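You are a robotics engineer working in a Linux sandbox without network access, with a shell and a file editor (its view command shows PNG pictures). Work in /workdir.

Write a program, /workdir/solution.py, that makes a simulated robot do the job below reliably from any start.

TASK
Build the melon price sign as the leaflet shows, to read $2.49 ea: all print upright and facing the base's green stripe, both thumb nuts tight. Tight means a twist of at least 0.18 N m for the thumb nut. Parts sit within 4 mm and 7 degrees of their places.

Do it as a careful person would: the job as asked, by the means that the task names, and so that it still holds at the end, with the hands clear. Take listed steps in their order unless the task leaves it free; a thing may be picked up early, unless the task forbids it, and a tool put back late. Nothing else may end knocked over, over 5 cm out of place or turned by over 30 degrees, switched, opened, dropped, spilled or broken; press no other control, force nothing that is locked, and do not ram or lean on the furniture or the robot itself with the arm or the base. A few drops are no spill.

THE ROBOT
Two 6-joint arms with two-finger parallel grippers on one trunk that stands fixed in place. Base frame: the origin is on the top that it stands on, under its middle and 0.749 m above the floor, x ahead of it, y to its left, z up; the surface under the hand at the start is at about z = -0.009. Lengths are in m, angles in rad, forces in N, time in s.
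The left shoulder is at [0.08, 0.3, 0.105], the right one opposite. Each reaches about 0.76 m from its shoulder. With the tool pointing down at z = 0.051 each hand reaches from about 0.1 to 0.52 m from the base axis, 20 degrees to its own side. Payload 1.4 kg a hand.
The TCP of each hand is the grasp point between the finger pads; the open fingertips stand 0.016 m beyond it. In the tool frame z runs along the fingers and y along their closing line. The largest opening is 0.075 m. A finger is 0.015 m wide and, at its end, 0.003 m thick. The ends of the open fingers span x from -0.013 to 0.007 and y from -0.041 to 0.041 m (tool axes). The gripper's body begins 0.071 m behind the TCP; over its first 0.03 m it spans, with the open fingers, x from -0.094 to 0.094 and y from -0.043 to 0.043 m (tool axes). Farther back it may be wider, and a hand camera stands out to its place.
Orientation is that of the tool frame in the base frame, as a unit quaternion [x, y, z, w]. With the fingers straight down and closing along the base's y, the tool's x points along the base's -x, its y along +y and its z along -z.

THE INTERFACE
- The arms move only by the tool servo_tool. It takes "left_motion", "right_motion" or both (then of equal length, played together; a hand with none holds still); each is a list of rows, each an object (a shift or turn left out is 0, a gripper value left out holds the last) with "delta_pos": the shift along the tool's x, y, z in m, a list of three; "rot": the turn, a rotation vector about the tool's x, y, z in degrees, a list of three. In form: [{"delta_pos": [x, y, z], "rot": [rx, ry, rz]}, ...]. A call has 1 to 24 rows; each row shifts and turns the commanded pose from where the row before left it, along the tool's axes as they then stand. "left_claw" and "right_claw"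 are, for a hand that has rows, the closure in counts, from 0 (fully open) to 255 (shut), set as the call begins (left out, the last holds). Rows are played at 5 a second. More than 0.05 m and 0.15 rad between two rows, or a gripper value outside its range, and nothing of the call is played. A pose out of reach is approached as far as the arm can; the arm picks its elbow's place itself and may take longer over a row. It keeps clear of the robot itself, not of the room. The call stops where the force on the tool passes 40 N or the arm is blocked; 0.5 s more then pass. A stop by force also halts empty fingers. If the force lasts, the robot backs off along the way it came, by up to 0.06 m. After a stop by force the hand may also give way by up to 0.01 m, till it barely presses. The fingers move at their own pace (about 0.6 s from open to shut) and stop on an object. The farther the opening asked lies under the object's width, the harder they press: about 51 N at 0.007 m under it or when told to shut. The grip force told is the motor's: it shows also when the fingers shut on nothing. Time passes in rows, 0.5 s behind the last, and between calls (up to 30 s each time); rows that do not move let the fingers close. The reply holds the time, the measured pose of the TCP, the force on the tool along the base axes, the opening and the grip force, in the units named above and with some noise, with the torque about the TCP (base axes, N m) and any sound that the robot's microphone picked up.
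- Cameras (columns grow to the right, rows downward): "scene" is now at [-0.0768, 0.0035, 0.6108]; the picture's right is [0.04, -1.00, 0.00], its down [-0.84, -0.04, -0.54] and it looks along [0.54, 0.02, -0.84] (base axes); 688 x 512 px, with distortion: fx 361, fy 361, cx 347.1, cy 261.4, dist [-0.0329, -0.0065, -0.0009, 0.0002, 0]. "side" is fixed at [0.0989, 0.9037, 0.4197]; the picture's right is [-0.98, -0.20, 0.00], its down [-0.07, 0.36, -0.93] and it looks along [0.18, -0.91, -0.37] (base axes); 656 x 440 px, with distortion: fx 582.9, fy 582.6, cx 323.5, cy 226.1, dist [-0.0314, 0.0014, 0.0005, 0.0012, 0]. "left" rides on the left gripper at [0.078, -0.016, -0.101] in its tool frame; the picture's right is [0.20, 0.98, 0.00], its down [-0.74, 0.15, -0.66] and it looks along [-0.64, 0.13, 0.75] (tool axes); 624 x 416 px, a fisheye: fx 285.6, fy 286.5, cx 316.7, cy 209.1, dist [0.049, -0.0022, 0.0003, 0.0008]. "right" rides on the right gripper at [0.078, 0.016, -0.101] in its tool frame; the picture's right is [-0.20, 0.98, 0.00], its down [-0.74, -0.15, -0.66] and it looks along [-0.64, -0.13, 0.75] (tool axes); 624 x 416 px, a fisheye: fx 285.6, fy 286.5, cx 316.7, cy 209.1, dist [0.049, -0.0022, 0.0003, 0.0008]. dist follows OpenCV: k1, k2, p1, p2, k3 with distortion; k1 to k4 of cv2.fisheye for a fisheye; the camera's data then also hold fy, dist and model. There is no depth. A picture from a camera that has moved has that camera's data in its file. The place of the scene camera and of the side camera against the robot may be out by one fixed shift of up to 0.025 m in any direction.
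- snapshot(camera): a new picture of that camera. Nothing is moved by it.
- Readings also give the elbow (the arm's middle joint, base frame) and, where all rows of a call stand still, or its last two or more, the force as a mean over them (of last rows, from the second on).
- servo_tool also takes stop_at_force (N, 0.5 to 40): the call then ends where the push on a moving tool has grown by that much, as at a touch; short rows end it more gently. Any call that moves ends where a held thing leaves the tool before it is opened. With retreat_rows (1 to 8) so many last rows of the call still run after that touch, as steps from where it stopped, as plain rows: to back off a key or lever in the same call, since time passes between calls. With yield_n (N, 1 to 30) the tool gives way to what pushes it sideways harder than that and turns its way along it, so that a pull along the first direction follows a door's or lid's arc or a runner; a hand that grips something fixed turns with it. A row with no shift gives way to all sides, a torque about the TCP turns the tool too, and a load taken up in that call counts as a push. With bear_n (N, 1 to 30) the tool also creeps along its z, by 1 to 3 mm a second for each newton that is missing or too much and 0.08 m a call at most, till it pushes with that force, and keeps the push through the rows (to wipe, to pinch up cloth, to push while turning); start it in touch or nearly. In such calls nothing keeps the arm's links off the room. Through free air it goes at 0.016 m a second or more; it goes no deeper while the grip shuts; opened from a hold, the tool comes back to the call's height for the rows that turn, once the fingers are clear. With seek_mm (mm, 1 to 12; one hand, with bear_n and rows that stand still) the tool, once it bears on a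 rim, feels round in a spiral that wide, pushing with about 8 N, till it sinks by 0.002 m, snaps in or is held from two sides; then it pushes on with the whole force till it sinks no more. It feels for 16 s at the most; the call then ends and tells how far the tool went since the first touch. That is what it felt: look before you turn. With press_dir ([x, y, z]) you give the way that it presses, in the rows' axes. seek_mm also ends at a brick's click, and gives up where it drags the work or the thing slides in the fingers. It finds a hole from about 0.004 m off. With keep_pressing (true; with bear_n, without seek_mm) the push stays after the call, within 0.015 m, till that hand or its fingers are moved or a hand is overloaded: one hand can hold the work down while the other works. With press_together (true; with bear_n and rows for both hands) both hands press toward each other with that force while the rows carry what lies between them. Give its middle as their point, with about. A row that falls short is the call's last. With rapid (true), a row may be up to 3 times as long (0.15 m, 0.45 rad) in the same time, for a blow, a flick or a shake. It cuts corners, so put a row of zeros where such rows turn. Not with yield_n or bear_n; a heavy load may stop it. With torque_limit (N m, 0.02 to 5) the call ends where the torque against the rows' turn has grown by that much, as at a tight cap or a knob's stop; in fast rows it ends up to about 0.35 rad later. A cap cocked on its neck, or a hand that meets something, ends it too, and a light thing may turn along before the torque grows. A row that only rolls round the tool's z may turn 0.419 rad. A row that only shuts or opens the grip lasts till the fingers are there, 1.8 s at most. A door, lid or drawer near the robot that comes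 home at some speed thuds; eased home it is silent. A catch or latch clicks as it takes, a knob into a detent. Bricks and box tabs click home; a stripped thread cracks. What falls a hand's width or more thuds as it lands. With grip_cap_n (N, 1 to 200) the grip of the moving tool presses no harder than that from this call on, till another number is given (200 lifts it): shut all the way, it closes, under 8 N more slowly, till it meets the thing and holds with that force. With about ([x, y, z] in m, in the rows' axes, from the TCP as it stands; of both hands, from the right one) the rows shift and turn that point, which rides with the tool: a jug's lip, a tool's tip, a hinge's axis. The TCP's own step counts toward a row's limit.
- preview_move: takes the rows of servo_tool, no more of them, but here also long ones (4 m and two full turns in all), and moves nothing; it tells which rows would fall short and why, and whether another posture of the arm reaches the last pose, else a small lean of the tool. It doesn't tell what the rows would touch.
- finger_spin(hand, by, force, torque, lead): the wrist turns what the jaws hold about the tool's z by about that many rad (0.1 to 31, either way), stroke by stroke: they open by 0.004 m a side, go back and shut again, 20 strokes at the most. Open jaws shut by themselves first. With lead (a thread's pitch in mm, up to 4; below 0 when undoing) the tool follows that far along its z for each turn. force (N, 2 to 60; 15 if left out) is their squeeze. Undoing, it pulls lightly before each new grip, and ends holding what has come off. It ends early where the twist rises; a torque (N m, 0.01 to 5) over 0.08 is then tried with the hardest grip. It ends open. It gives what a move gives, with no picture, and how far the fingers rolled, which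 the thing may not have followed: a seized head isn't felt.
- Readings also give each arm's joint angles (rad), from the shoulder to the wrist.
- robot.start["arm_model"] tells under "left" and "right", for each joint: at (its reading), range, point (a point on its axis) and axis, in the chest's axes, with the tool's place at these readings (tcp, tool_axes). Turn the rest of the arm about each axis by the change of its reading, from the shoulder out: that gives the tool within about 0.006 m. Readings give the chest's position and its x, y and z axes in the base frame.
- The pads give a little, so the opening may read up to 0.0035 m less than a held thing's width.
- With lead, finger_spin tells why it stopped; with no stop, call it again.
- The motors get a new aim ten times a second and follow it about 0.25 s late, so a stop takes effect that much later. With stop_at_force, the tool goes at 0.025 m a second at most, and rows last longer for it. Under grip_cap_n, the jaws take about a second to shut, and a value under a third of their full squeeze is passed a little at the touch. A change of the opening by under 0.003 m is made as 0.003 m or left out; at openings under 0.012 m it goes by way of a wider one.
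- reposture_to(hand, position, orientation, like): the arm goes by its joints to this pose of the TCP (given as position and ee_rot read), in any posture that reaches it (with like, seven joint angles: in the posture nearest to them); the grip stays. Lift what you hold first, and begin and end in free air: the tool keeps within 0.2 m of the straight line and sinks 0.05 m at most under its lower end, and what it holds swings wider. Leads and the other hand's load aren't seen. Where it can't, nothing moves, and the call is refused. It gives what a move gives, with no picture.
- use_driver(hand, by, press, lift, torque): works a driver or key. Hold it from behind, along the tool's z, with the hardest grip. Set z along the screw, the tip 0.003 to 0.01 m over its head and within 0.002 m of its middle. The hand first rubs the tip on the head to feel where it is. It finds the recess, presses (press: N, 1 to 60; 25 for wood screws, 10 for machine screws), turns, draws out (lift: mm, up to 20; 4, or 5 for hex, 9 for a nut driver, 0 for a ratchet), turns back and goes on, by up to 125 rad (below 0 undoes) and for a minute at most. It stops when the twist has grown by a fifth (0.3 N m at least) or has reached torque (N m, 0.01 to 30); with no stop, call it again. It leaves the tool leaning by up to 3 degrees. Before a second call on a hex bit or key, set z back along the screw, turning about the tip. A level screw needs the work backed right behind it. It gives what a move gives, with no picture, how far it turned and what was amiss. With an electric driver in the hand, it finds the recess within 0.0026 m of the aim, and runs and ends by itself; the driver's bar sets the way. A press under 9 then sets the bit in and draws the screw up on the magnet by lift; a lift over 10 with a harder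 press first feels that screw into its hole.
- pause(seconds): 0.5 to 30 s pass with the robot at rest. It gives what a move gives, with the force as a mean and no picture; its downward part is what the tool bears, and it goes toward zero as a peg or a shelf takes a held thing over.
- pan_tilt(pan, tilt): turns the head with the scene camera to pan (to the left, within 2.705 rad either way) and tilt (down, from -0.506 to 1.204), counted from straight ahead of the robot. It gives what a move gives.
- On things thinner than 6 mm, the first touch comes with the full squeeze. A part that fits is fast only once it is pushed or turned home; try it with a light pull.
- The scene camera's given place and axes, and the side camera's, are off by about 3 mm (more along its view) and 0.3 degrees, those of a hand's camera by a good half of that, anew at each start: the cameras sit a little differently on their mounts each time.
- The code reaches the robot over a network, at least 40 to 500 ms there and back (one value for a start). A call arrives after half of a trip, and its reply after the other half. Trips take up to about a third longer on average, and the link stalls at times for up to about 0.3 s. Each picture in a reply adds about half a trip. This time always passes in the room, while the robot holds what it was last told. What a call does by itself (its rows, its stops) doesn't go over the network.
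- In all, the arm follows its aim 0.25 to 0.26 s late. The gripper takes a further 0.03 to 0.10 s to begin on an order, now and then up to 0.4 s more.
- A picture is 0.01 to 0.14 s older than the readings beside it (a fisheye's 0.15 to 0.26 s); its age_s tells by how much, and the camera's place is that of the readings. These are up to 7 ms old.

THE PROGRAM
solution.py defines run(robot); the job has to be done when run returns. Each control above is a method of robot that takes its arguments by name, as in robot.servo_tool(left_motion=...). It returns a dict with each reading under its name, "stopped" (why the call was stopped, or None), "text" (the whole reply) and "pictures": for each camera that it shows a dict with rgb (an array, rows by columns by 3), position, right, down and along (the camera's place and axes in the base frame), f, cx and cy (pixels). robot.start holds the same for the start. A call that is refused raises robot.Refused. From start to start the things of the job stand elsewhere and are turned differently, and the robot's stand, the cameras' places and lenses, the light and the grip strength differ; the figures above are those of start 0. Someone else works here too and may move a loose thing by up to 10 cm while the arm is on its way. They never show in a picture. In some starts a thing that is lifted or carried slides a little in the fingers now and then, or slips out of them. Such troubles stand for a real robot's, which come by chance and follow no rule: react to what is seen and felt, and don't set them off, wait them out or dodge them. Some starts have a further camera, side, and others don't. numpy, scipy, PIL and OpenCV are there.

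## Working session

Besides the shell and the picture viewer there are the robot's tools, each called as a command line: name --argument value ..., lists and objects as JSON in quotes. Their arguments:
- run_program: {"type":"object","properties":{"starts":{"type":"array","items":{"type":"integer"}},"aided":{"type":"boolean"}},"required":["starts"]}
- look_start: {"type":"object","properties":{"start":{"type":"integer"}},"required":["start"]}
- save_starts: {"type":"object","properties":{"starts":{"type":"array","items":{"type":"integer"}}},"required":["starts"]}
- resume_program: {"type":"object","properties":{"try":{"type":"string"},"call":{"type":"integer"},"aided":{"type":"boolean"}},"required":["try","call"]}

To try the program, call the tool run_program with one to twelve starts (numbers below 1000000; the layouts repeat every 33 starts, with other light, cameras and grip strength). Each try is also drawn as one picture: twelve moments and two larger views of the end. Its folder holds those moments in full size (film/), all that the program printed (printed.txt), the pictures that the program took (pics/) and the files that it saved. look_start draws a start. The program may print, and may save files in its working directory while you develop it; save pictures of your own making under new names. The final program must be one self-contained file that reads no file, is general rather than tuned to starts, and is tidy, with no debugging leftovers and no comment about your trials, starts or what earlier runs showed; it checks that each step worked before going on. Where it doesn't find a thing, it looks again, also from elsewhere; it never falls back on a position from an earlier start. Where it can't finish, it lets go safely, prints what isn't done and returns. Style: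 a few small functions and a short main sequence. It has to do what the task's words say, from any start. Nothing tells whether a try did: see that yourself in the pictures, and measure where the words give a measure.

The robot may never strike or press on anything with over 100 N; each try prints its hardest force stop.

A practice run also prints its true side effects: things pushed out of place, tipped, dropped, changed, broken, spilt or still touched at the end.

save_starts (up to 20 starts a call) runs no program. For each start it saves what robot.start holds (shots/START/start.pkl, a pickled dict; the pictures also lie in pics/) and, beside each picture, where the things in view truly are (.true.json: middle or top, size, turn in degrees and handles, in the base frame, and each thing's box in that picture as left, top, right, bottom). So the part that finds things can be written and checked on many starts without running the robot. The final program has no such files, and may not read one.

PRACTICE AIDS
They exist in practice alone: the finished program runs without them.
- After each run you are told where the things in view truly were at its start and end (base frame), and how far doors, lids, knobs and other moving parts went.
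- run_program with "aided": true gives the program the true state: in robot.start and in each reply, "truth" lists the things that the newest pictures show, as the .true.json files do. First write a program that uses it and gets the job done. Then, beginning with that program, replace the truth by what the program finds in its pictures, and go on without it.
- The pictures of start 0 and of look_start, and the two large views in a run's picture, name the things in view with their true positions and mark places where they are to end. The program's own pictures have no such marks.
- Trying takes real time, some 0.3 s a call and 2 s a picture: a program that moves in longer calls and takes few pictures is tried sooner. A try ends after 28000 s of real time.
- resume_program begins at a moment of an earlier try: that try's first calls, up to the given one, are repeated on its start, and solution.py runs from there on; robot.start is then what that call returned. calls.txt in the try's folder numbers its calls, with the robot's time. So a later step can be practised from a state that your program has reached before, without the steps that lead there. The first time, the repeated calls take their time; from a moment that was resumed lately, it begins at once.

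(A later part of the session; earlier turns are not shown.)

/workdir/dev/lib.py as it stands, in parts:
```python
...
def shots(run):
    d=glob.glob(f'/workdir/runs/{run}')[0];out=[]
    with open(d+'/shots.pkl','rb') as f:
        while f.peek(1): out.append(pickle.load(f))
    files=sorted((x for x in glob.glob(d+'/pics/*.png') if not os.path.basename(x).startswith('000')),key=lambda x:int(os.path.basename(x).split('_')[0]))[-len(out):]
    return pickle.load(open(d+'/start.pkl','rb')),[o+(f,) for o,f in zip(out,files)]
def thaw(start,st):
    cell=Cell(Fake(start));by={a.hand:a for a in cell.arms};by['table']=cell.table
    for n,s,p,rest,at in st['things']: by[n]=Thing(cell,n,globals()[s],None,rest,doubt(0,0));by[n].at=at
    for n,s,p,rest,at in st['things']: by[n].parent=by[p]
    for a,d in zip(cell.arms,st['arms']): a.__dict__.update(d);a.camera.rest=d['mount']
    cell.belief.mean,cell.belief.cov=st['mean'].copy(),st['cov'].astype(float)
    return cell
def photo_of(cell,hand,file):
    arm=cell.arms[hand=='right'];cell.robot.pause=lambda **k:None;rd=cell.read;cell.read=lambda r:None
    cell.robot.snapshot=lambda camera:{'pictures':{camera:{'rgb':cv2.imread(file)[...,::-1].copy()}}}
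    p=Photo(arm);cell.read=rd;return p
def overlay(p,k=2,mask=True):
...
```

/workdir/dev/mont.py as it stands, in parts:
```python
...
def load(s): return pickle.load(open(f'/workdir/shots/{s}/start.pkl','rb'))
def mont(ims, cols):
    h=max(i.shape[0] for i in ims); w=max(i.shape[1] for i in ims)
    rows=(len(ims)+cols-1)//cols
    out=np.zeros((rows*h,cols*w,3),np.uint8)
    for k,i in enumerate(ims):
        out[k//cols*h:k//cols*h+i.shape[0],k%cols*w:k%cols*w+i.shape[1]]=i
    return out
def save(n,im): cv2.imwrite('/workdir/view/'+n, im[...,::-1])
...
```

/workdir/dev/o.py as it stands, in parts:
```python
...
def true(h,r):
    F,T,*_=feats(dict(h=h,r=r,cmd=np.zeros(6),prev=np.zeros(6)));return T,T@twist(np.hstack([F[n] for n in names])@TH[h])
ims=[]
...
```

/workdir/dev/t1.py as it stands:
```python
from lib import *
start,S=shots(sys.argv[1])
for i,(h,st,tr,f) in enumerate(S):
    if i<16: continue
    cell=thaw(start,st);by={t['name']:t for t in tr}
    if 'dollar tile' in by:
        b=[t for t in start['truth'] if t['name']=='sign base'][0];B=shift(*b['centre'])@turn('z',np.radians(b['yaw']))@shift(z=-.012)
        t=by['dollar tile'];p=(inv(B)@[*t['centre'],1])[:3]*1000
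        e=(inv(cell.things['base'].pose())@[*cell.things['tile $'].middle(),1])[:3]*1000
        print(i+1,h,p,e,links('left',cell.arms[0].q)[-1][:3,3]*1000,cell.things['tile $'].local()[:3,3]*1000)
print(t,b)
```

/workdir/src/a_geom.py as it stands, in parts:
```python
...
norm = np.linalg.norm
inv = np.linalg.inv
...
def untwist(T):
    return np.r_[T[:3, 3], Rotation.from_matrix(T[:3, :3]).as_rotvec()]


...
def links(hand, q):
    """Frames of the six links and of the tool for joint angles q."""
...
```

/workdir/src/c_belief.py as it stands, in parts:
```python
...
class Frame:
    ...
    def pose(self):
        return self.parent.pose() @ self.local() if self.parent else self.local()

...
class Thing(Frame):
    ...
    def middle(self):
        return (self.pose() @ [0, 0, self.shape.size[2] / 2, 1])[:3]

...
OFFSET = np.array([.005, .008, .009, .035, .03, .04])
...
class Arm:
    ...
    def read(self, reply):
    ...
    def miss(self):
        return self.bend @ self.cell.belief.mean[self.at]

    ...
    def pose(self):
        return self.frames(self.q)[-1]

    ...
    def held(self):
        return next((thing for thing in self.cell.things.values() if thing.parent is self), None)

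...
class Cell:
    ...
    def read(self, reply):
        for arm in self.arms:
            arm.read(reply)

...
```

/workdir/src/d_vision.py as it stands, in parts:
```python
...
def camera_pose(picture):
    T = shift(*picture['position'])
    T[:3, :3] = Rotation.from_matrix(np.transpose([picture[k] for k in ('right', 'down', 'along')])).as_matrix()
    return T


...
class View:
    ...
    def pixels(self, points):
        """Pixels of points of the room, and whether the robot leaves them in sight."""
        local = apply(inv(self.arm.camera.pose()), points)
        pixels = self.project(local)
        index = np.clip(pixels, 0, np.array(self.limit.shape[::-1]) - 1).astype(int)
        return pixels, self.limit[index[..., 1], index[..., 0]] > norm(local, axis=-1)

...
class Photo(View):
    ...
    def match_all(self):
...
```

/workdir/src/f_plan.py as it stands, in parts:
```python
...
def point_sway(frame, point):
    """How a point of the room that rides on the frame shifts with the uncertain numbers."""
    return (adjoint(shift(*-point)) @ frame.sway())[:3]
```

View /workdir/view/g.png

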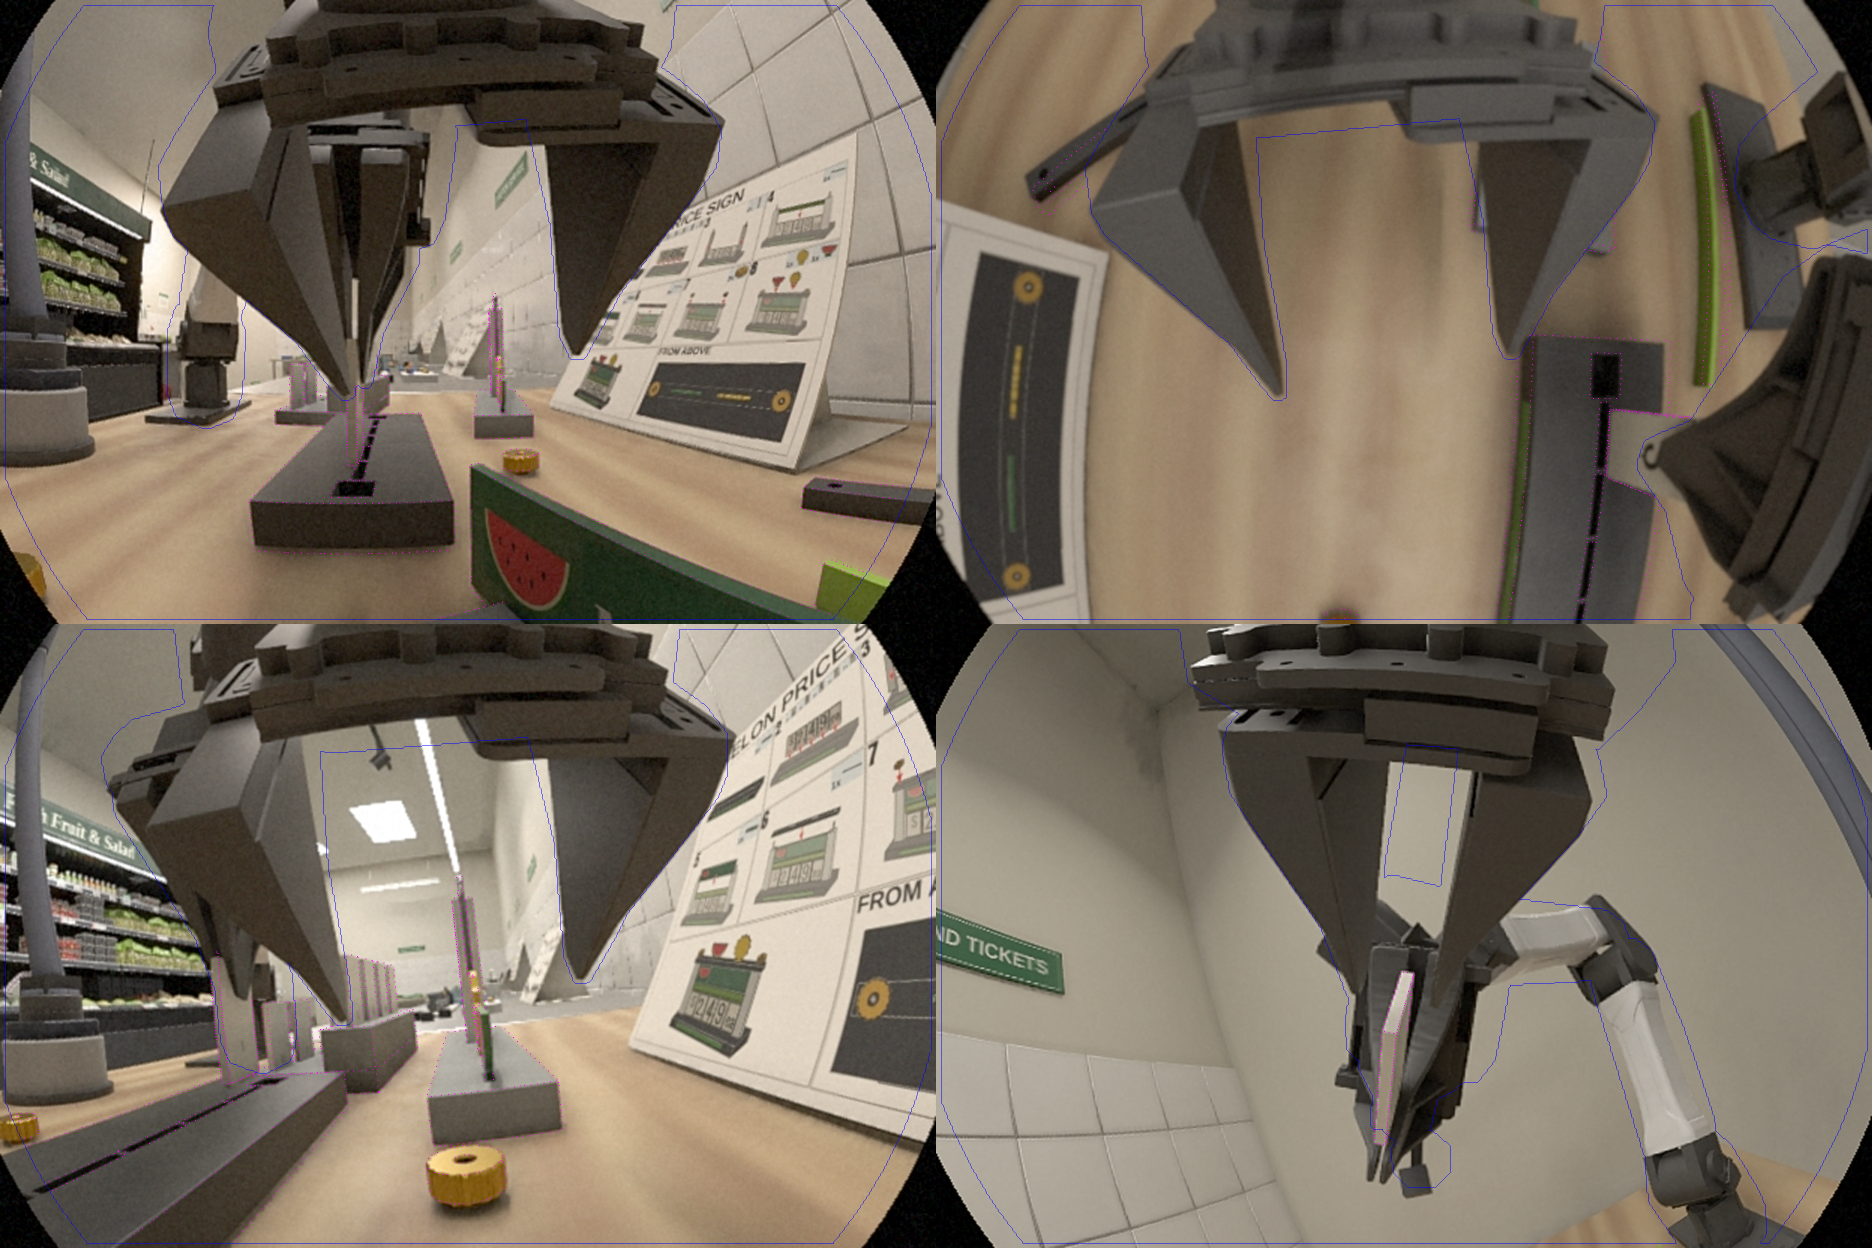

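```bash
cd /workdir/dev && python3 t1.py 013_start8 | head -22 | cut -c1-70; python3 - <<'E'
from lib import *
ims=[]
for run,n in (('013_start8',23),('013_start8',27),('013_start8',48),('013_start0',23)):
    start,S=shots(run);h,st,tr,f=S[n-1];cell=thaw(start,st);p=photo_of(cell,h,f);p.match_all();im=overlay(p,7,False)
    part=[a.held() for a in cell.arms if a.held()][0];u=p.pixels(part.middle()[None])[0][0]*7
    ims.append(cv2.getRectSubPix(im,(460,900),(int(u[0])-.5,int(u[1])-.5))[::-1,::-1])
save('g.png',mont(ims,4))
E
```

```text
17 left [-315.45  -19.52   40.  ] [-315.62  -20.97   40.07] [219.3 175
18 left [-315.45  -19.52   40.  ] [-315.65  -20.97   39.98] [217.7 174
19 left [-315.45  -19.52   40.  ] [-315.74  -20.97   39.93] [216.8 165
20 left [-314.46  -19.57   75.  ] [-315.05  -20.19   74.87] [219.4 162
21 left [-86.09   0.51 126.  ] [-85.21   0.65 126.54] [247.1 -67.7 153
22 left [-82.1   0.3  64. ] [-80.55   0.15  65.24] [246.3 -73.7  91.9]
23 right [-82.1   0.3  64. ] [-80.16   0.04  64.74] [246.3 -73.7  91.9
24 left [-82.1   0.3  56. ] [-81.66  -0.13  58.86] [247.4 -72.4  83.6]
25 right [-82.1   0.3  56. ] [-81.45  -0.5   58.83] [247.4 -72.4  83.6
26 left [-82.1   0.3  58. ] [-81.61  -0.29  58.58] [247.8 -72.2  86.1]
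27 right [-82.1   0.3  58. ] [-81.28  -0.12  58.43] [247.8 -72.2  86.1
28 left [-82.04   1.3   64.  ] [-81.97   0.35  62.96] [248.5 -71.5  91
29 right [-82.04   1.3   64.  ] [-81.83   0.88  63.54] [248.5 -71.5  9
30 left [-82.1   0.3  62. ] [-81.84   0.08  61.89] [245.9 -73.   89.5]
31 right [-82.1   0.3  62. ] [-81.98  -0.22  61.86] [245.9 -73.   89.5
32 left [-82.1   0.3  60. ] [-82.06  -0.07  59.44] [245.8 -73.3  86.8]
33 right [-82.1   0.3  60. ] [-81.54  -0.36  59.54] [245.8 -73.3  86.8
34 left [-83.15  -0.65  58.  ] [-82.32  -0.68  58.04] [245.4 -72.8  85
35 right [-83.15  -0.65  58.  ] [-81.75  -0.76  58.12] [245.4 -72.8  8
36 left [-82.1   0.3  53. ] [-82.04  -0.3   53.21] [246.1 -73.5  80.3]
37 right [-82.1   0.3  53. ] [-82.06  -0.12  52.96] [246.1 -73.5  80.3
38 left [-82.1   0.3  46. ] [-82.33  -0.25  45.39] [245.4 -73.1  72.7]
```

View /workdir/view/g.png

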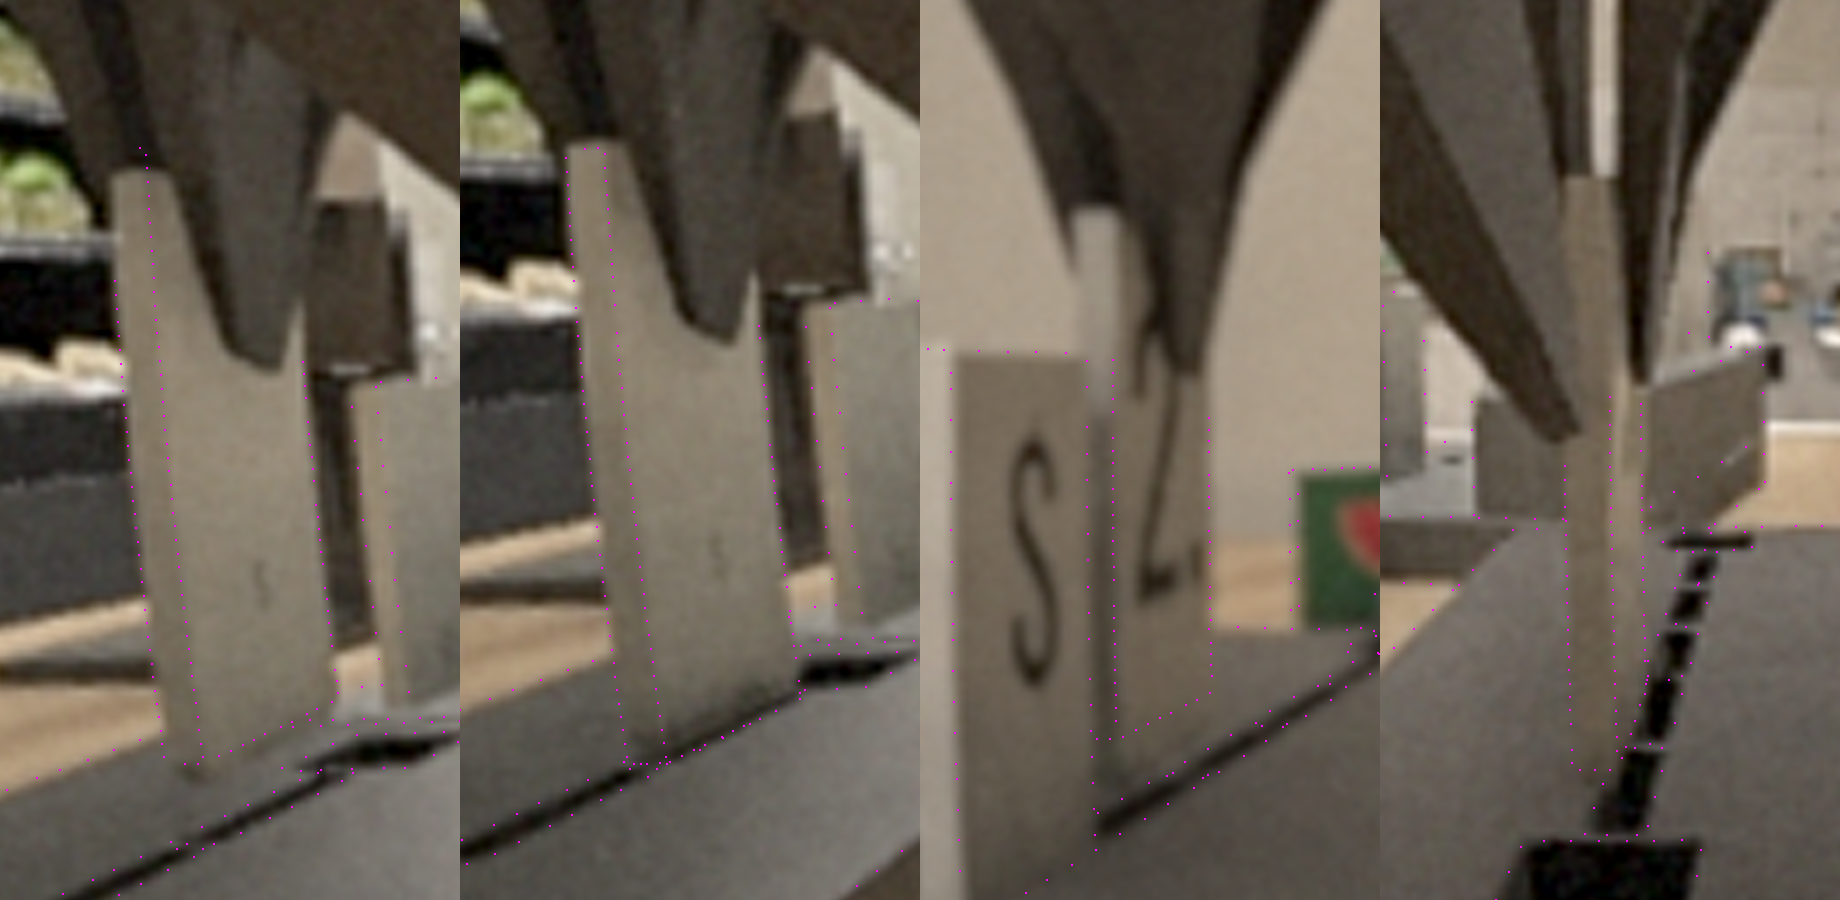

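```bash
cd /workdir/dev && python3 - <<'E'
from lib import *
ims=[]
for run,n,m in (('013_start29',22,0),('013_start29',22,1),('013_start29',24,1),('013_start29',25,1)):
    start,S=shots(run);h,st,tr,f=S[n-1];cell=thaw(start,st);p=photo_of(cell,h,f)
    if m:p.match_all()
    ims.append(overlay(p,3)[::-1,::-1][100:1100,500:1400])
save('g.png',mont(ims,2))
E
```

```text
(no output)
```

View /workdir/view/g.png

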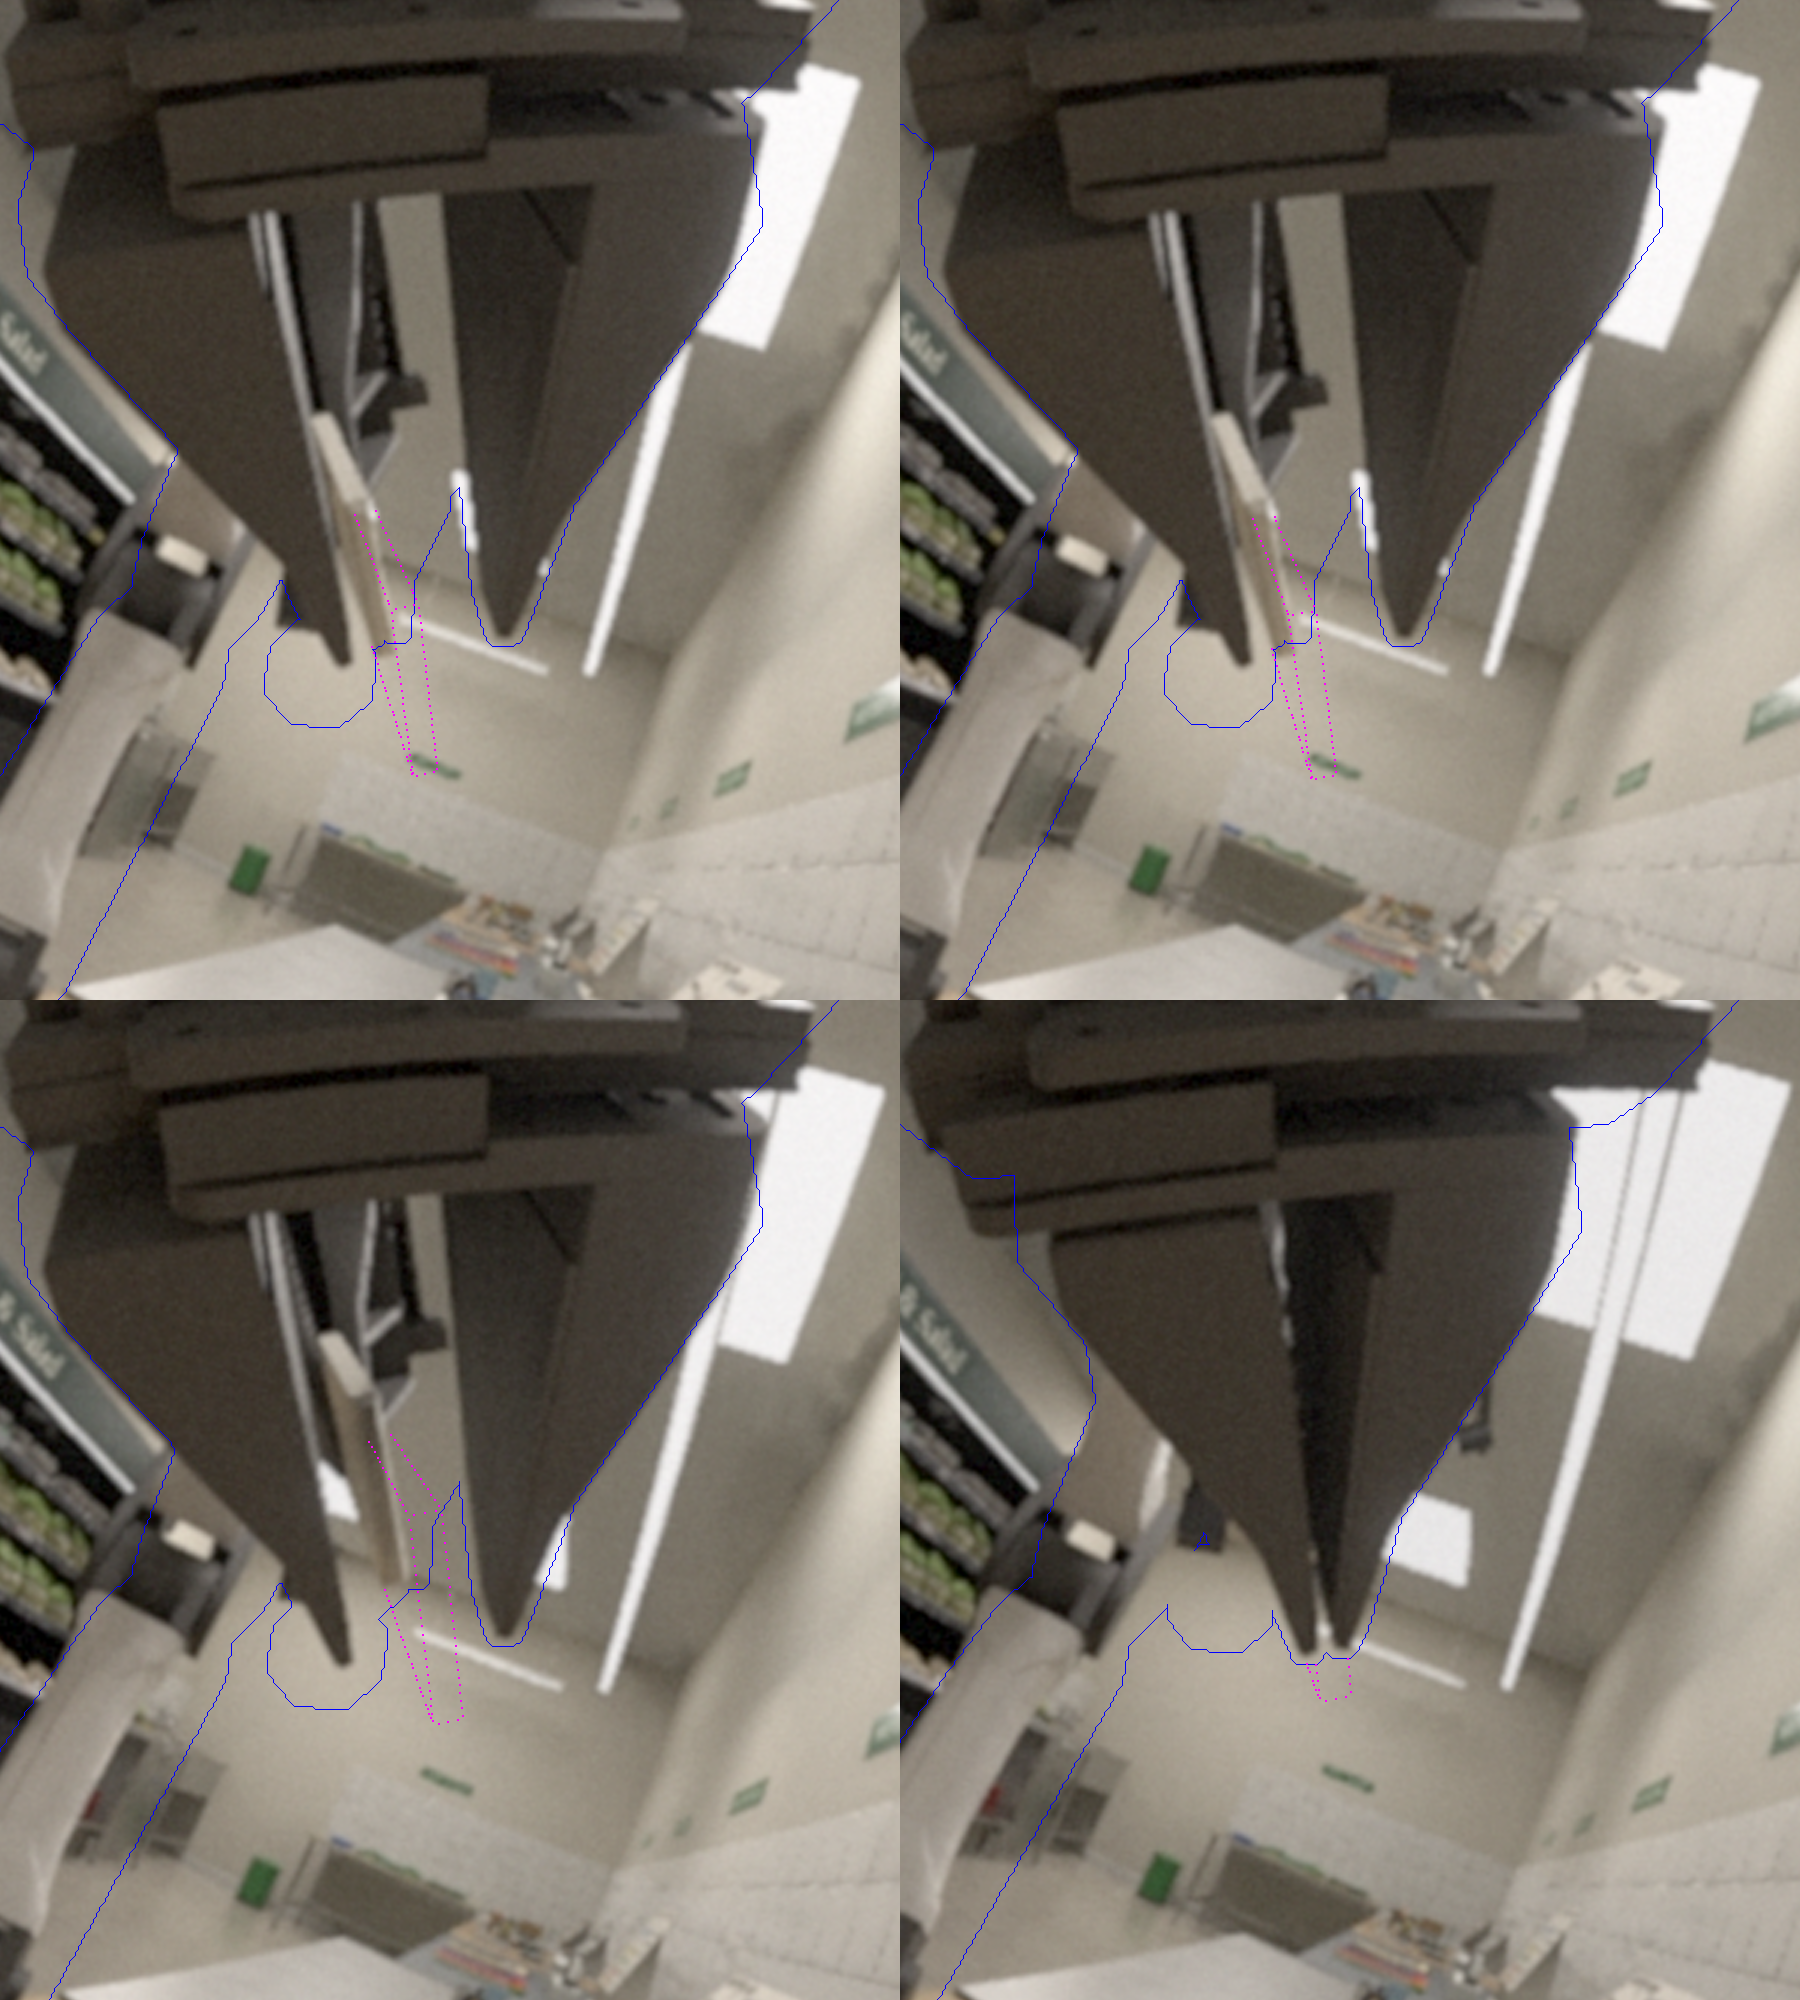

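```bash
cd /workdir/dev && python3 - <<'E'
from lib import *
start,S=shots('013_start29')
for n in (17,22,27,28,33,35):
    h,st,tr,f=S[n-1];cell=thaw(start,st)
    print(n,h,[ (t['centre'],t['tilt']) for t in tr if t['name']=='dollar tile'],cell.things['tile $'].middle()*1000, cell.things['base'].middle()*1000)
    for a in cell.arms:
        J=point_sway(a,a.pose()[:3,3]);B=np.zeros((6,len(cell.belief.mean)));B[:,a.at]=a.bend
        print('  ',a.hand,a.q,'miss',np.degrees(a.miss()),'sd',np.degrees(np.sqrt(np.diag(B@cell.belief.cov@B.T))),'tcp sd',1000*np.sqrt(np.diag(J@cell.belief.cov@J.T)),'load',np.diag(a.bend[:,18:]))
E
cat ke.py | head -60
```

```text
17 left [([0.249, 0.27, 0.031], 0)] [248.37 270.11  29.92] [262.94 -46.81   1.96]
   left [ 0.03 -0.36  2.23  1.26  0.03  1.8 ] miss [-0.06  0.51  0.4   0.81 -1.26 -1.88] sd [0.25 0.19 0.43 0.32 0.17 0.23] tcp sd [2.52 1.63 1.62] load [ 0.    2.06  4.57  0.25  0.01 -0.  ]
   right [ 0.03 -0.6   1.44  1.49 -0.02 -0.03] miss [-0.04  0.32  0.37  1.99  0.11  2.61] sd [0.27 0.27 0.43 0.32 0.27 0.32] tcp sd [2.47 1.78 1.45] load [ 0.   -0.74  3.31  1.03  0.    0.  ]
22 right [([0.241, 0.019, 0.348], 58)] [238.97  17.65 350.36] [262.93 -46.59   2.99]
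   left [-1.2  -0.34  1.45  1.    0.23 -0.61] miss [ 0.21  0.6   0.04  1.53 -1.21 -1.82] sd [0.23 0.12 0.21 0.14 0.14 0.19] tcp sd [2.08 1.62 1.28] load [ 0.    1.89  4.32  1.15 -0.05  0.01]
   right [ 0.59 -0.49  1.82  0.61  0.87  0.96] miss [-0.03  0.45  0.35  2.12 -0.21  2.58] sd [0.27 0.26 0.43 0.32 0.26 0.31] tcp sd [2.4  1.8  1.68] load [ 0.    1.5   4.85  1.12 -0.1  -0.01]
27 left [([0.249, 0.03, 0.337], 60)] [243.19  28.83 337.78] [262.89 -46.46   2.88]
   left [-0.78 -0.75  1.9   0.68 -0.4  -0.76] miss [ 0.19  0.48  0.07  1.58 -0.93 -1.78] sd [0.24 0.13 0.21 0.16 0.15 0.22] tcp sd [2.16 1.62 1.49] load [ 0.   -0.4   4.49  1.22  0.03  0.01]
   right [ 0.77 -0.41  1.87  0.42  0.68  0.89] miss [-0.01  0.5   0.28  2.29 -0.19  2.52] sd [0.27 0.26 0.4  0.33 0.27 0.29] tcp sd [2.2  1.76 1.51] load [ 0.    2.32  5.16  1.17 -0.07 -0.01]
28 left [([0.249, 0.03, 0.337], 60)] [245.42  26.71 338.08] [262.85 -46.43   2.92]
   left [-0.77 -0.75  1.91  0.64 -0.41 -0.72] miss [-0.15  0.47  0.14  1.71 -1.05 -1.8 ] sd [0.25 0.13 0.21 0.17 0.16 0.23] tcp sd [2.16 1.62 1.47] load [ 0.   -0.34  4.54  1.22  0.03  0.01]
   right [ 0.77 -0.41  1.87  0.42  0.68  0.89] miss [-0.2   0.41  0.16  2.45 -0.11  2.58] sd [0.25 0.25 0.4  0.32 0.26 0.27] tcp sd [2.12 1.68 1.44] load [ 0.    2.32  5.16  1.17 -0.07 -0.01]
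33 right [([0.258, -0.125, 0.056], 1)] [ 257.85 -128.41   55.06] [262.85 -45.99   3.52]
   left [-1.13  0.65  1.11  1.06 -0.16 -0.43] miss [ 0.41  1.07 -0.06  1.27 -1.04 -2.01] sd [0.22 0.09 0.16 0.14 0.1  0.16] tcp sd [1.98 1.53 1.25] load [ 0.    9.19  4.89  0.59  0.05 -0.  ]
   right [-0.04  0.28  1.81  1.09  0.61 -1.37] miss [-0.22  0.53 -0.    1.95 -0.01  2.85] sd [0.26 0.26 0.39 0.31 0.24 0.26] tcp sd [2.39 1.85 1.54] load [ 0.    6.36  4.39  0.18 -0.23  0.  ]
35 right [([0.258, -0.126, 0.047], 1)] [ 258.05 -128.83   51.16] [262.83 -45.72   4.93]
   left [-1.12  0.6   1.23  0.94 -0.17 -0.44] miss [ 0.09  1.09 -0.17  1.51 -0.9  -1.93] sd [0.22 0.09 0.16 0.14 0.1  0.16] tcp sd [1.98 1.53 1.17] load [0.   8.99 4.96 0.64 0.05 0.  ]
   right [-0.04  0.28  1.81  1.09  0.61 -1.37] miss [-0.35  0.69 -1.05  2.5   0.09  2.96] sd [0.23 0.25 0.28 0.28 0.18 0.21] tcp sd [2.04 1.65 1.33] load [ 0.    6.36  4.39  0.18 -0.23  0.  ]
from v0 import *
np.set_printoptions(precision=2)
def chain(h,a):
    T=[pose([.06,.3*SIDE[h],.064],rz(a[0]))]
    for D in(pose([.02,0,.041],ry(a[1])),pose([0,0,.264],ry(a[2]-np.pi/2)),pose([.245,0,.06],ry(a[3]-np.pi/2)),pose([0,0,-.074],rx(a[4])),pose([0,0,-.035],rz(a[5])),pose([-.044,0,-.1313],DOWN)): T.append(T[-1]@D)
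    return T
AX=[5,4,4,4,3,5]
MASS=[(0,[0,0,0]),(1.24,[0,0,.13]),(.85,[.12,0,.055]),(.46,[.05,0,-.055]),(.35,[0,0,0]),(.5,[-.005,0,-.04])]
def feats(l):
    h=l['h'];a=canon(h,l['r'][h+'_joint angles']);T=chain(h,a);Ti=inv(T[-1])
    A=[adj(Ti@t) for t in T];J=np.stack([A[i][:,AX[i]] for i in range(6)],1)
    tau=np.array([sum(np.cross(apply(T[k],np.array(MASS[k][1],float))-T[j][:3,3],[0,0,-9.8*MASS[k][0]])@T[j][:3,AX[j]-3] for k in range(j,6)) for j in range(6)])
    B=adj(Ti@pose([.06,.3*SIDE[h],0]))
    F=dict(off=J*.03,cam=np.diag([.002]*3+[.004]*3),base=B*([.005]*3+[.02]*3),rots=np.hstack([x[:,3:] for x in A[:6]])*.02,trans=np.hstack([x[:,:3] for x in A[:6]])*.002,
      tool=np.diag([.004]*3+[.03]*3),sag=J*tau*.005,back=J*np.sign(l['cmd']-l['prev'])*.005,gback=J*np.tanh(tau/.03)*.005,lin=J*(a-[0,0,1.9,1.2,0,0])*.02,trk=J*(l['cmd']-a)*.5,
      sin=np.hstack([J*np.sin(a),J*np.cos(a)])*.01,sin2=np.hstack([J*np.sin(2*a),J*np.cos(2*a)])*.005,wrot=np.r_[np.zeros((3,3)),Ti[:3,:3]]*.03)
    return F,T[-1],a,tau,J
data=[]
for s in(6,8,20,31):
    tr,Lg=pickle.load(open(f'/workdir/runs/005_start{s}/log.pkl','rb'));C,Wd,EX=pickle.load(open(f'ba{s}.pkl','rb'))
    for h in SIDE:
        D=[]
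        for l,c in zip(Lg,C):
            if l['h']!=h: continue
            F,T,a,tau,J=feats(l);M=np.mean([inv(fk(h,canon(h,l['r'][h+'_joint angles'])))@campose(l['pic']) for l in Lg if l['h']==h],0)
            E=inv(campose(l['pic'])@inv(M))@c@inv(M);D.append((F,np.r_[E[:3,3],Rot.from_matrix(E[:3,:3]).as_rotvec()],a,tau,J,l))
        data.append(D)
w=1/np.array([.0005]*3+[.002]*3)
def test(names,show=False):
    out=[]
    for D in data:
        X=np.array([np.hstack([d[0][n] for n in names])*w[:,None] for d in D]);Y=np.array([d[1]*w for d in D])
        H=np.einsum('nik,nil->kl',X,X)+np.eye(X.shape[2]);g=np.einsum('nik,ni->k',X,Y)
        out+=[(y-x@np.linalg.solve(H-x.T@x,g-x.T@y))/w for x,y in zip(X,Y)]
        if show:
            th=np.linalg.solve(H,g);k=0;o=''
            for n in names:
                m=D[0][0][n].shape[1]
                if n in show:o+=f' {n} {th[k:k+m]}'
                k+=m
            print(o)
    out=np.array(out)*([1000]*3+[57.3]*3);print(names,'rms',np.sqrt((out**2).mean(0)),'mad',np.median(abs(out),0)*1.48)
    return out
if __name__=='__main__':
  b=['off','cam'];test(b)
  for n in list(data[0][0][0])[2:]: test(b+[n])
  b=['off','cam','base','rots'];test(b)
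  for n in list(data[0][0][0])[4:]: test(b+[n])
  test(list(data[0][0][0]))
```

```bash
cd /workdir/dev && python3 - <<'E'
from lib import *
start,S=shots('013_start29')
for n in (10,16,22,24,25,26,27,33):
    h,st,tr,f=S[n-1];cell=thaw(start,st);j=json.load(open(f[:-4]+'.json'));a=cell.arms[h=='right']
    print(n,h,1000*untwist(inv(camera_pose(j))@links(h,a.q)[-1]@a.camera.rest),[ (t['centre'],t['tilt']) for t in tr if t['name']=='dollar tile'],cell.things['tile $'].middle()*1000,a.pose()[:3,3]*1000, j.get('age_s'))
E
head -16 ../runs/013_start29/log.txt | cut -c1-200
```

```text
10 right [ 0.05  0.11 -0.32 -0.05 -0.67  0.83] [([0.249, 0.27, 0.031], 0)] [247.9  270.38  30.33] [ 284.75 -424.7   309.6 ] 0.187
16 right [ 0.05  0.09 -0.03 -1.57 -0.6   0.19] [([0.249, 0.27, 0.031], 0)] [248.4  270.08  29.85] [ 308.64 -295.08  300.83] 0.197
22 right [-0.18 -0.12 -0.2  -2.55  0.68 -0.05] [([0.241, 0.019, 0.348], 58)] [238.97  17.65 350.36] [252.81 -43.92 344.5 ] 0.189
24 right [ 0.37  0.41 -0.04 -1.12 -1.08  1.93] [([0.241, 0.019, 0.348], 58)] [238.45  18.37 350.63] [249.98 -14.25 337.9 ] 0.185
25 right [-0.15  0.16 -0.1  -2.22  0.42  0.49] [([0.243, 0.02, 0.35], 59)] [237.12  18.66 349.78] [250.85  -3.91 336.47] 0.19
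26 right [ 0.08  0.13 -0.03 -1.88 -0.84  1.9 ] [([0.249, 0.03, 0.337], 60)] [243.19  28.83 337.78] [256.54   5.6  325.24] 0.186
27 left [-0.07 -0.    0.12  1.94  0.51  1.81] [([0.249, 0.03, 0.337], 60)] [243.19  28.83 337.78] [218.05  91.47 358.15] 0.156
33 right [ 0.37  0.26  0.11 -1.23 -1.95 -0.01] [([0.258, -0.125, 0.056], 1)] [ 257.85 -128.41   55.06] [ 373.23 -181.38  104.22] 0.201
  15   pic 3 l [-5.4  1.1  3. ] 
  20   pic 4 l [-0.2 -0.2  0.4] base:87/95
  24   pic 5 l [0.6 0.2 0.3] base:211/212
  30   pic 6 l [-1.   1.7 -0.8] base:188/198
  35   pic 7 l [-0.5  1.2  0.2] 
  41   pic 8 l [-0.3  0.6  0.4] 
  46   pic 9 l [-0.6  0.1 -0.4] base:33/33
  55   pic 10 r [-3.5  6.4 -0.4] mepanel:29/70 rossbar:42/121 instrip:9/113 eholder:4/15 base:9/21 nut2:6/13
  59   pic 11 r [-1.3  2.1  0.5] eholder:28/89 tile2.:9/21 tile5:4/10 tileea:8/19 tile4:9/21 lholder:1/74 base:47/144 tholder:8/45 rtopper:8/20 ntopper:7/16 rossbar:8/39 nut1:3/18 nut2:5/15
  64   pic 12 r [ 0.5 -0.   1.8] eholder:52/110 tile2.:10/24 tileea:10/24 base:34/246 tholder:34/88 post1:1/37 post2:17/72 rtopper:1/21 ntopper:5/20 instrip:17/108 lholder:17/36 nut1:3/22 nut2:1/20
  70   pic 13 r [-0.  -0.5  0.9] eholder:42/121 tile7:13/29 tile2.:6/32 tileea:10/27 tile4:12/29 tile3.:6/29 tholder:26/69 post2:25/65 ntopper:5/20 base:27/180 rossbar:32/139 mepanel:25/58 nut1:6/20 n
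  74   pic 14 r [-1.2 -0.  -0.1] rossbar:44/136 nut2:8/18 nut1:3/14
  81   pic 15 r [-1.4 -1.6  0. ] lholder:9/96 base:1/24 rossbar:8/18
  85   pic 16 r [-1.   0.6  0.5] lholder:45/97 mepanel:42/93 rossbar:35/152 instrip:41/121 base:38/108
  90 None
  90 PLAN tile $ call 50 [('left', [0.0, 0.057], 0), ('right', [0.0, 0.012], -120), ('left', [0.0, 0.057], -20)] 0.81
```

```bash
cd /workdir/dev && cat > s1.py <<'E'
from lib import *
from scipy.optimize import least_squares
print(cv2.__version__)
for run in sys.argv[1:]:
    start,S=shots(run);P=[];t=time.time()
    cell=thaw(start,S[2][1]);final=thaw(start,S[16][1]) if len(S)>16 else cell
    sift=cv2.SIFT_create(1200,contrastThreshold=.02)
    for h,st,tr,f in S[2:16]:
        c=thaw(start,st);c.belief.mean=cell.belief.mean;p=photo_of(c,h,f)
        k,d=sift.detectAndCompute(p.rgb,(p.limit>5).astype(np.uint8))
        D=p.data;u=(cv2.KeyPoint_convert(k)-[D['cx'],D['cy']])/D['f'];r=norm(u,axis=1);g=np.linspace(0,1.3,99);a=np.interp(r,g*np.polyval([*D['dist'][::-1],1],g*g),g)
        P.append((p,np.c_[u*(np.sin(a)/r)[:,None],np.cos(a)],d))
    M=[]
    for i,j in itertools.combinations(range(14),2):
        m=[a for a,b in cv2.BFMatcher().knnMatch(P[i][2],P[j][2],2) if a.distance<.7*b.distance]
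        M+=[np.r_[i,j,P[i][1][a.queryIdx],P[j][1][a.trainIdx]] for a in m[::1+len(m)//40]]
    M=np.array(M);I,J=M[:,:2].T.astype(int);at=np.r_[cell.arms[0].at[:6],cell.arms[1].at[:6]]
    def res(x):
        cell.belief.mean[at]=x*np.tile(OFFSET,2);C=np.array([p.arm.camera.pose() for p,_,_ in P])
        a=(C[I,:3,:3]@M[:,2:5,None])[...,0];b=(C[J,:3,:3]@M[:,5:8,None])[...,0];t=C[J,:3,3]-C[I,:3,3]
        return np.r_[(np.cross(a,b)*t).sum(1)/np.hypot(norm(np.cross(a,t),axis=1),norm(np.cross(b,t),axis=1)),x*.004]
    x=np.zeros(12)
    for sc in(.05,.015,.005): s=least_squares(res,x,loss='cauchy',f_scale=sc);x=s.x
    print(run,len(M),'inl',np.mean(abs(s.fun)<.006),[np.sum((abs(s.fun[:-12])<.006)&m) for m in(J<7,I>6,(I<7)&(J>6))],time.time()-t);print('  ',np.degrees(x*np.tile(OFFSET,2)));print('  ',np.degrees(final.belief.mean[at]))
E
python3 s1.py 013_start0 013_start8 013_start20 013_start29
```

```text
4.12.0
013_start0 2012 inl 0.4782608695652174 [np.int64(260), np.int64(263), np.int64(436)] 2.397855520248413
   [ 0.56  0.44  0.75 -2.36 -0.26  0.51  0.07  0.98 -0.15 -3.27  1.82 -0.23]
   [ 0.06 -0.1  -0.07 -1.43 -0.49  0.23 -0.19  0.02 -0.35 -2.46  1.59 -0.52]
013_start8 2147 inl 0.4557665585919407 [np.int64(222), np.int64(318), np.int64(437)] 3.1641781330108643
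   [ 2.36 -1.74  4.5  -0.93 -0.69 -1.95 -0.03  1.05 -0.15 -1.22  2.11 -3.47]
   [ 0.02  0.03  0.19  1.8   0.19 -0.99  0.03  0.17 -0.09 -0.87  1.29 -4.57]
013_start20 2350 inl 0.3128704487722269 [np.int64(215), np.int64(156), np.int64(360)] 3.1535730361938477
   [-1.05 -3.28 -0.22  1.69 -2.41  2.68 -1.66 -5.63  0.33  2.06  0.75 -0.05]
   [ 0.04  0.22 -0.08  0.   -1.89  2.06  0.17  0.04 -0.03 -1.   -1.18 -1.47]
013_start29 2150 inl 0.40564292321924145 [np.int64(245), np.int64(247), np.int64(379)] 3.0004727840423584
   [-0.71  1.11  0.03  0.29 -1.87 -2.75 -2.48  0.1   2.51  4.11 -0.32  3.72]
   [ 0.09  0.41  0.13  0.6  -1.17 -1.85  0.1   0.36  0.17  1.41 -0.03  2.61]
```

```bash
cd /workdir/dev && python3 - <<'E'
s=open('s1.py').read()
s=s.replace("at[:6]","at[3:6]").replace("np.tile(OFFSET,2)","np.tile(OFFSET[3:],2)").replace("np.zeros(12)","np.zeros(6)").replace(":-12",":-6")
s=s.replace("        M+=[","        back={a.queryIdx:a.trainIdx for a,b in cv2.BFMatcher().knnMatch(P[j][2],P[i][2],2) if a.distance<.75*b.distance};m=[a for a in m if back.get(a.trainIdx)==a.queryIdx and P[i][1][a.queryIdx]@P[j][1][a.trainIdx]<.9999]\n        M+=[").replace("'cauchy'","'arctan'").replace("(.05,.015,.005)","(.08,.03,.012,.006)")
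open('s1.py','w').write(s)
E
python3 s1.py 013_start0 013_start8 013_start20 013_start29
```

```text
4.12.0
013_start0 1369 inl 0.7476363636363637 [np.int64(302), np.int64(260), np.int64(460)] 2.3581016063690186
   [-1.56  0.02  0.95 -2.99  1.95 -0.27]
   [-1.43 -0.49  0.23 -2.46  1.59 -0.52]
013_start8 1452 inl 0.696159122085048 [np.int64(241), np.int64(373), np.int64(396)] 2.822943687438965
   [ 2.11  0.17 -0.59 -1.11  1.98 -3.76]
   [ 1.8   0.19 -0.99 -0.87  1.29 -4.57]
013_start20 1534 inl 0.7363636363636363 [np.int64(277), np.int64(284), np.int64(567)] 2.57124662399292
   [ 0.17 -1.73  2.73 -1.12 -0.5  -0.79]
   [ 0.   -1.89  2.06 -1.   -1.18 -1.47]
013_start29 1173 inl 0.714164546225615 [np.int64(259), np.int64(224), np.int64(354)] 2.1882171630859375
   [ 0.79 -1.98 -2.72  6.34 -1.07  2.12]
   [ 0.6  -1.17 -1.85  1.41 -0.03  2.61]
```

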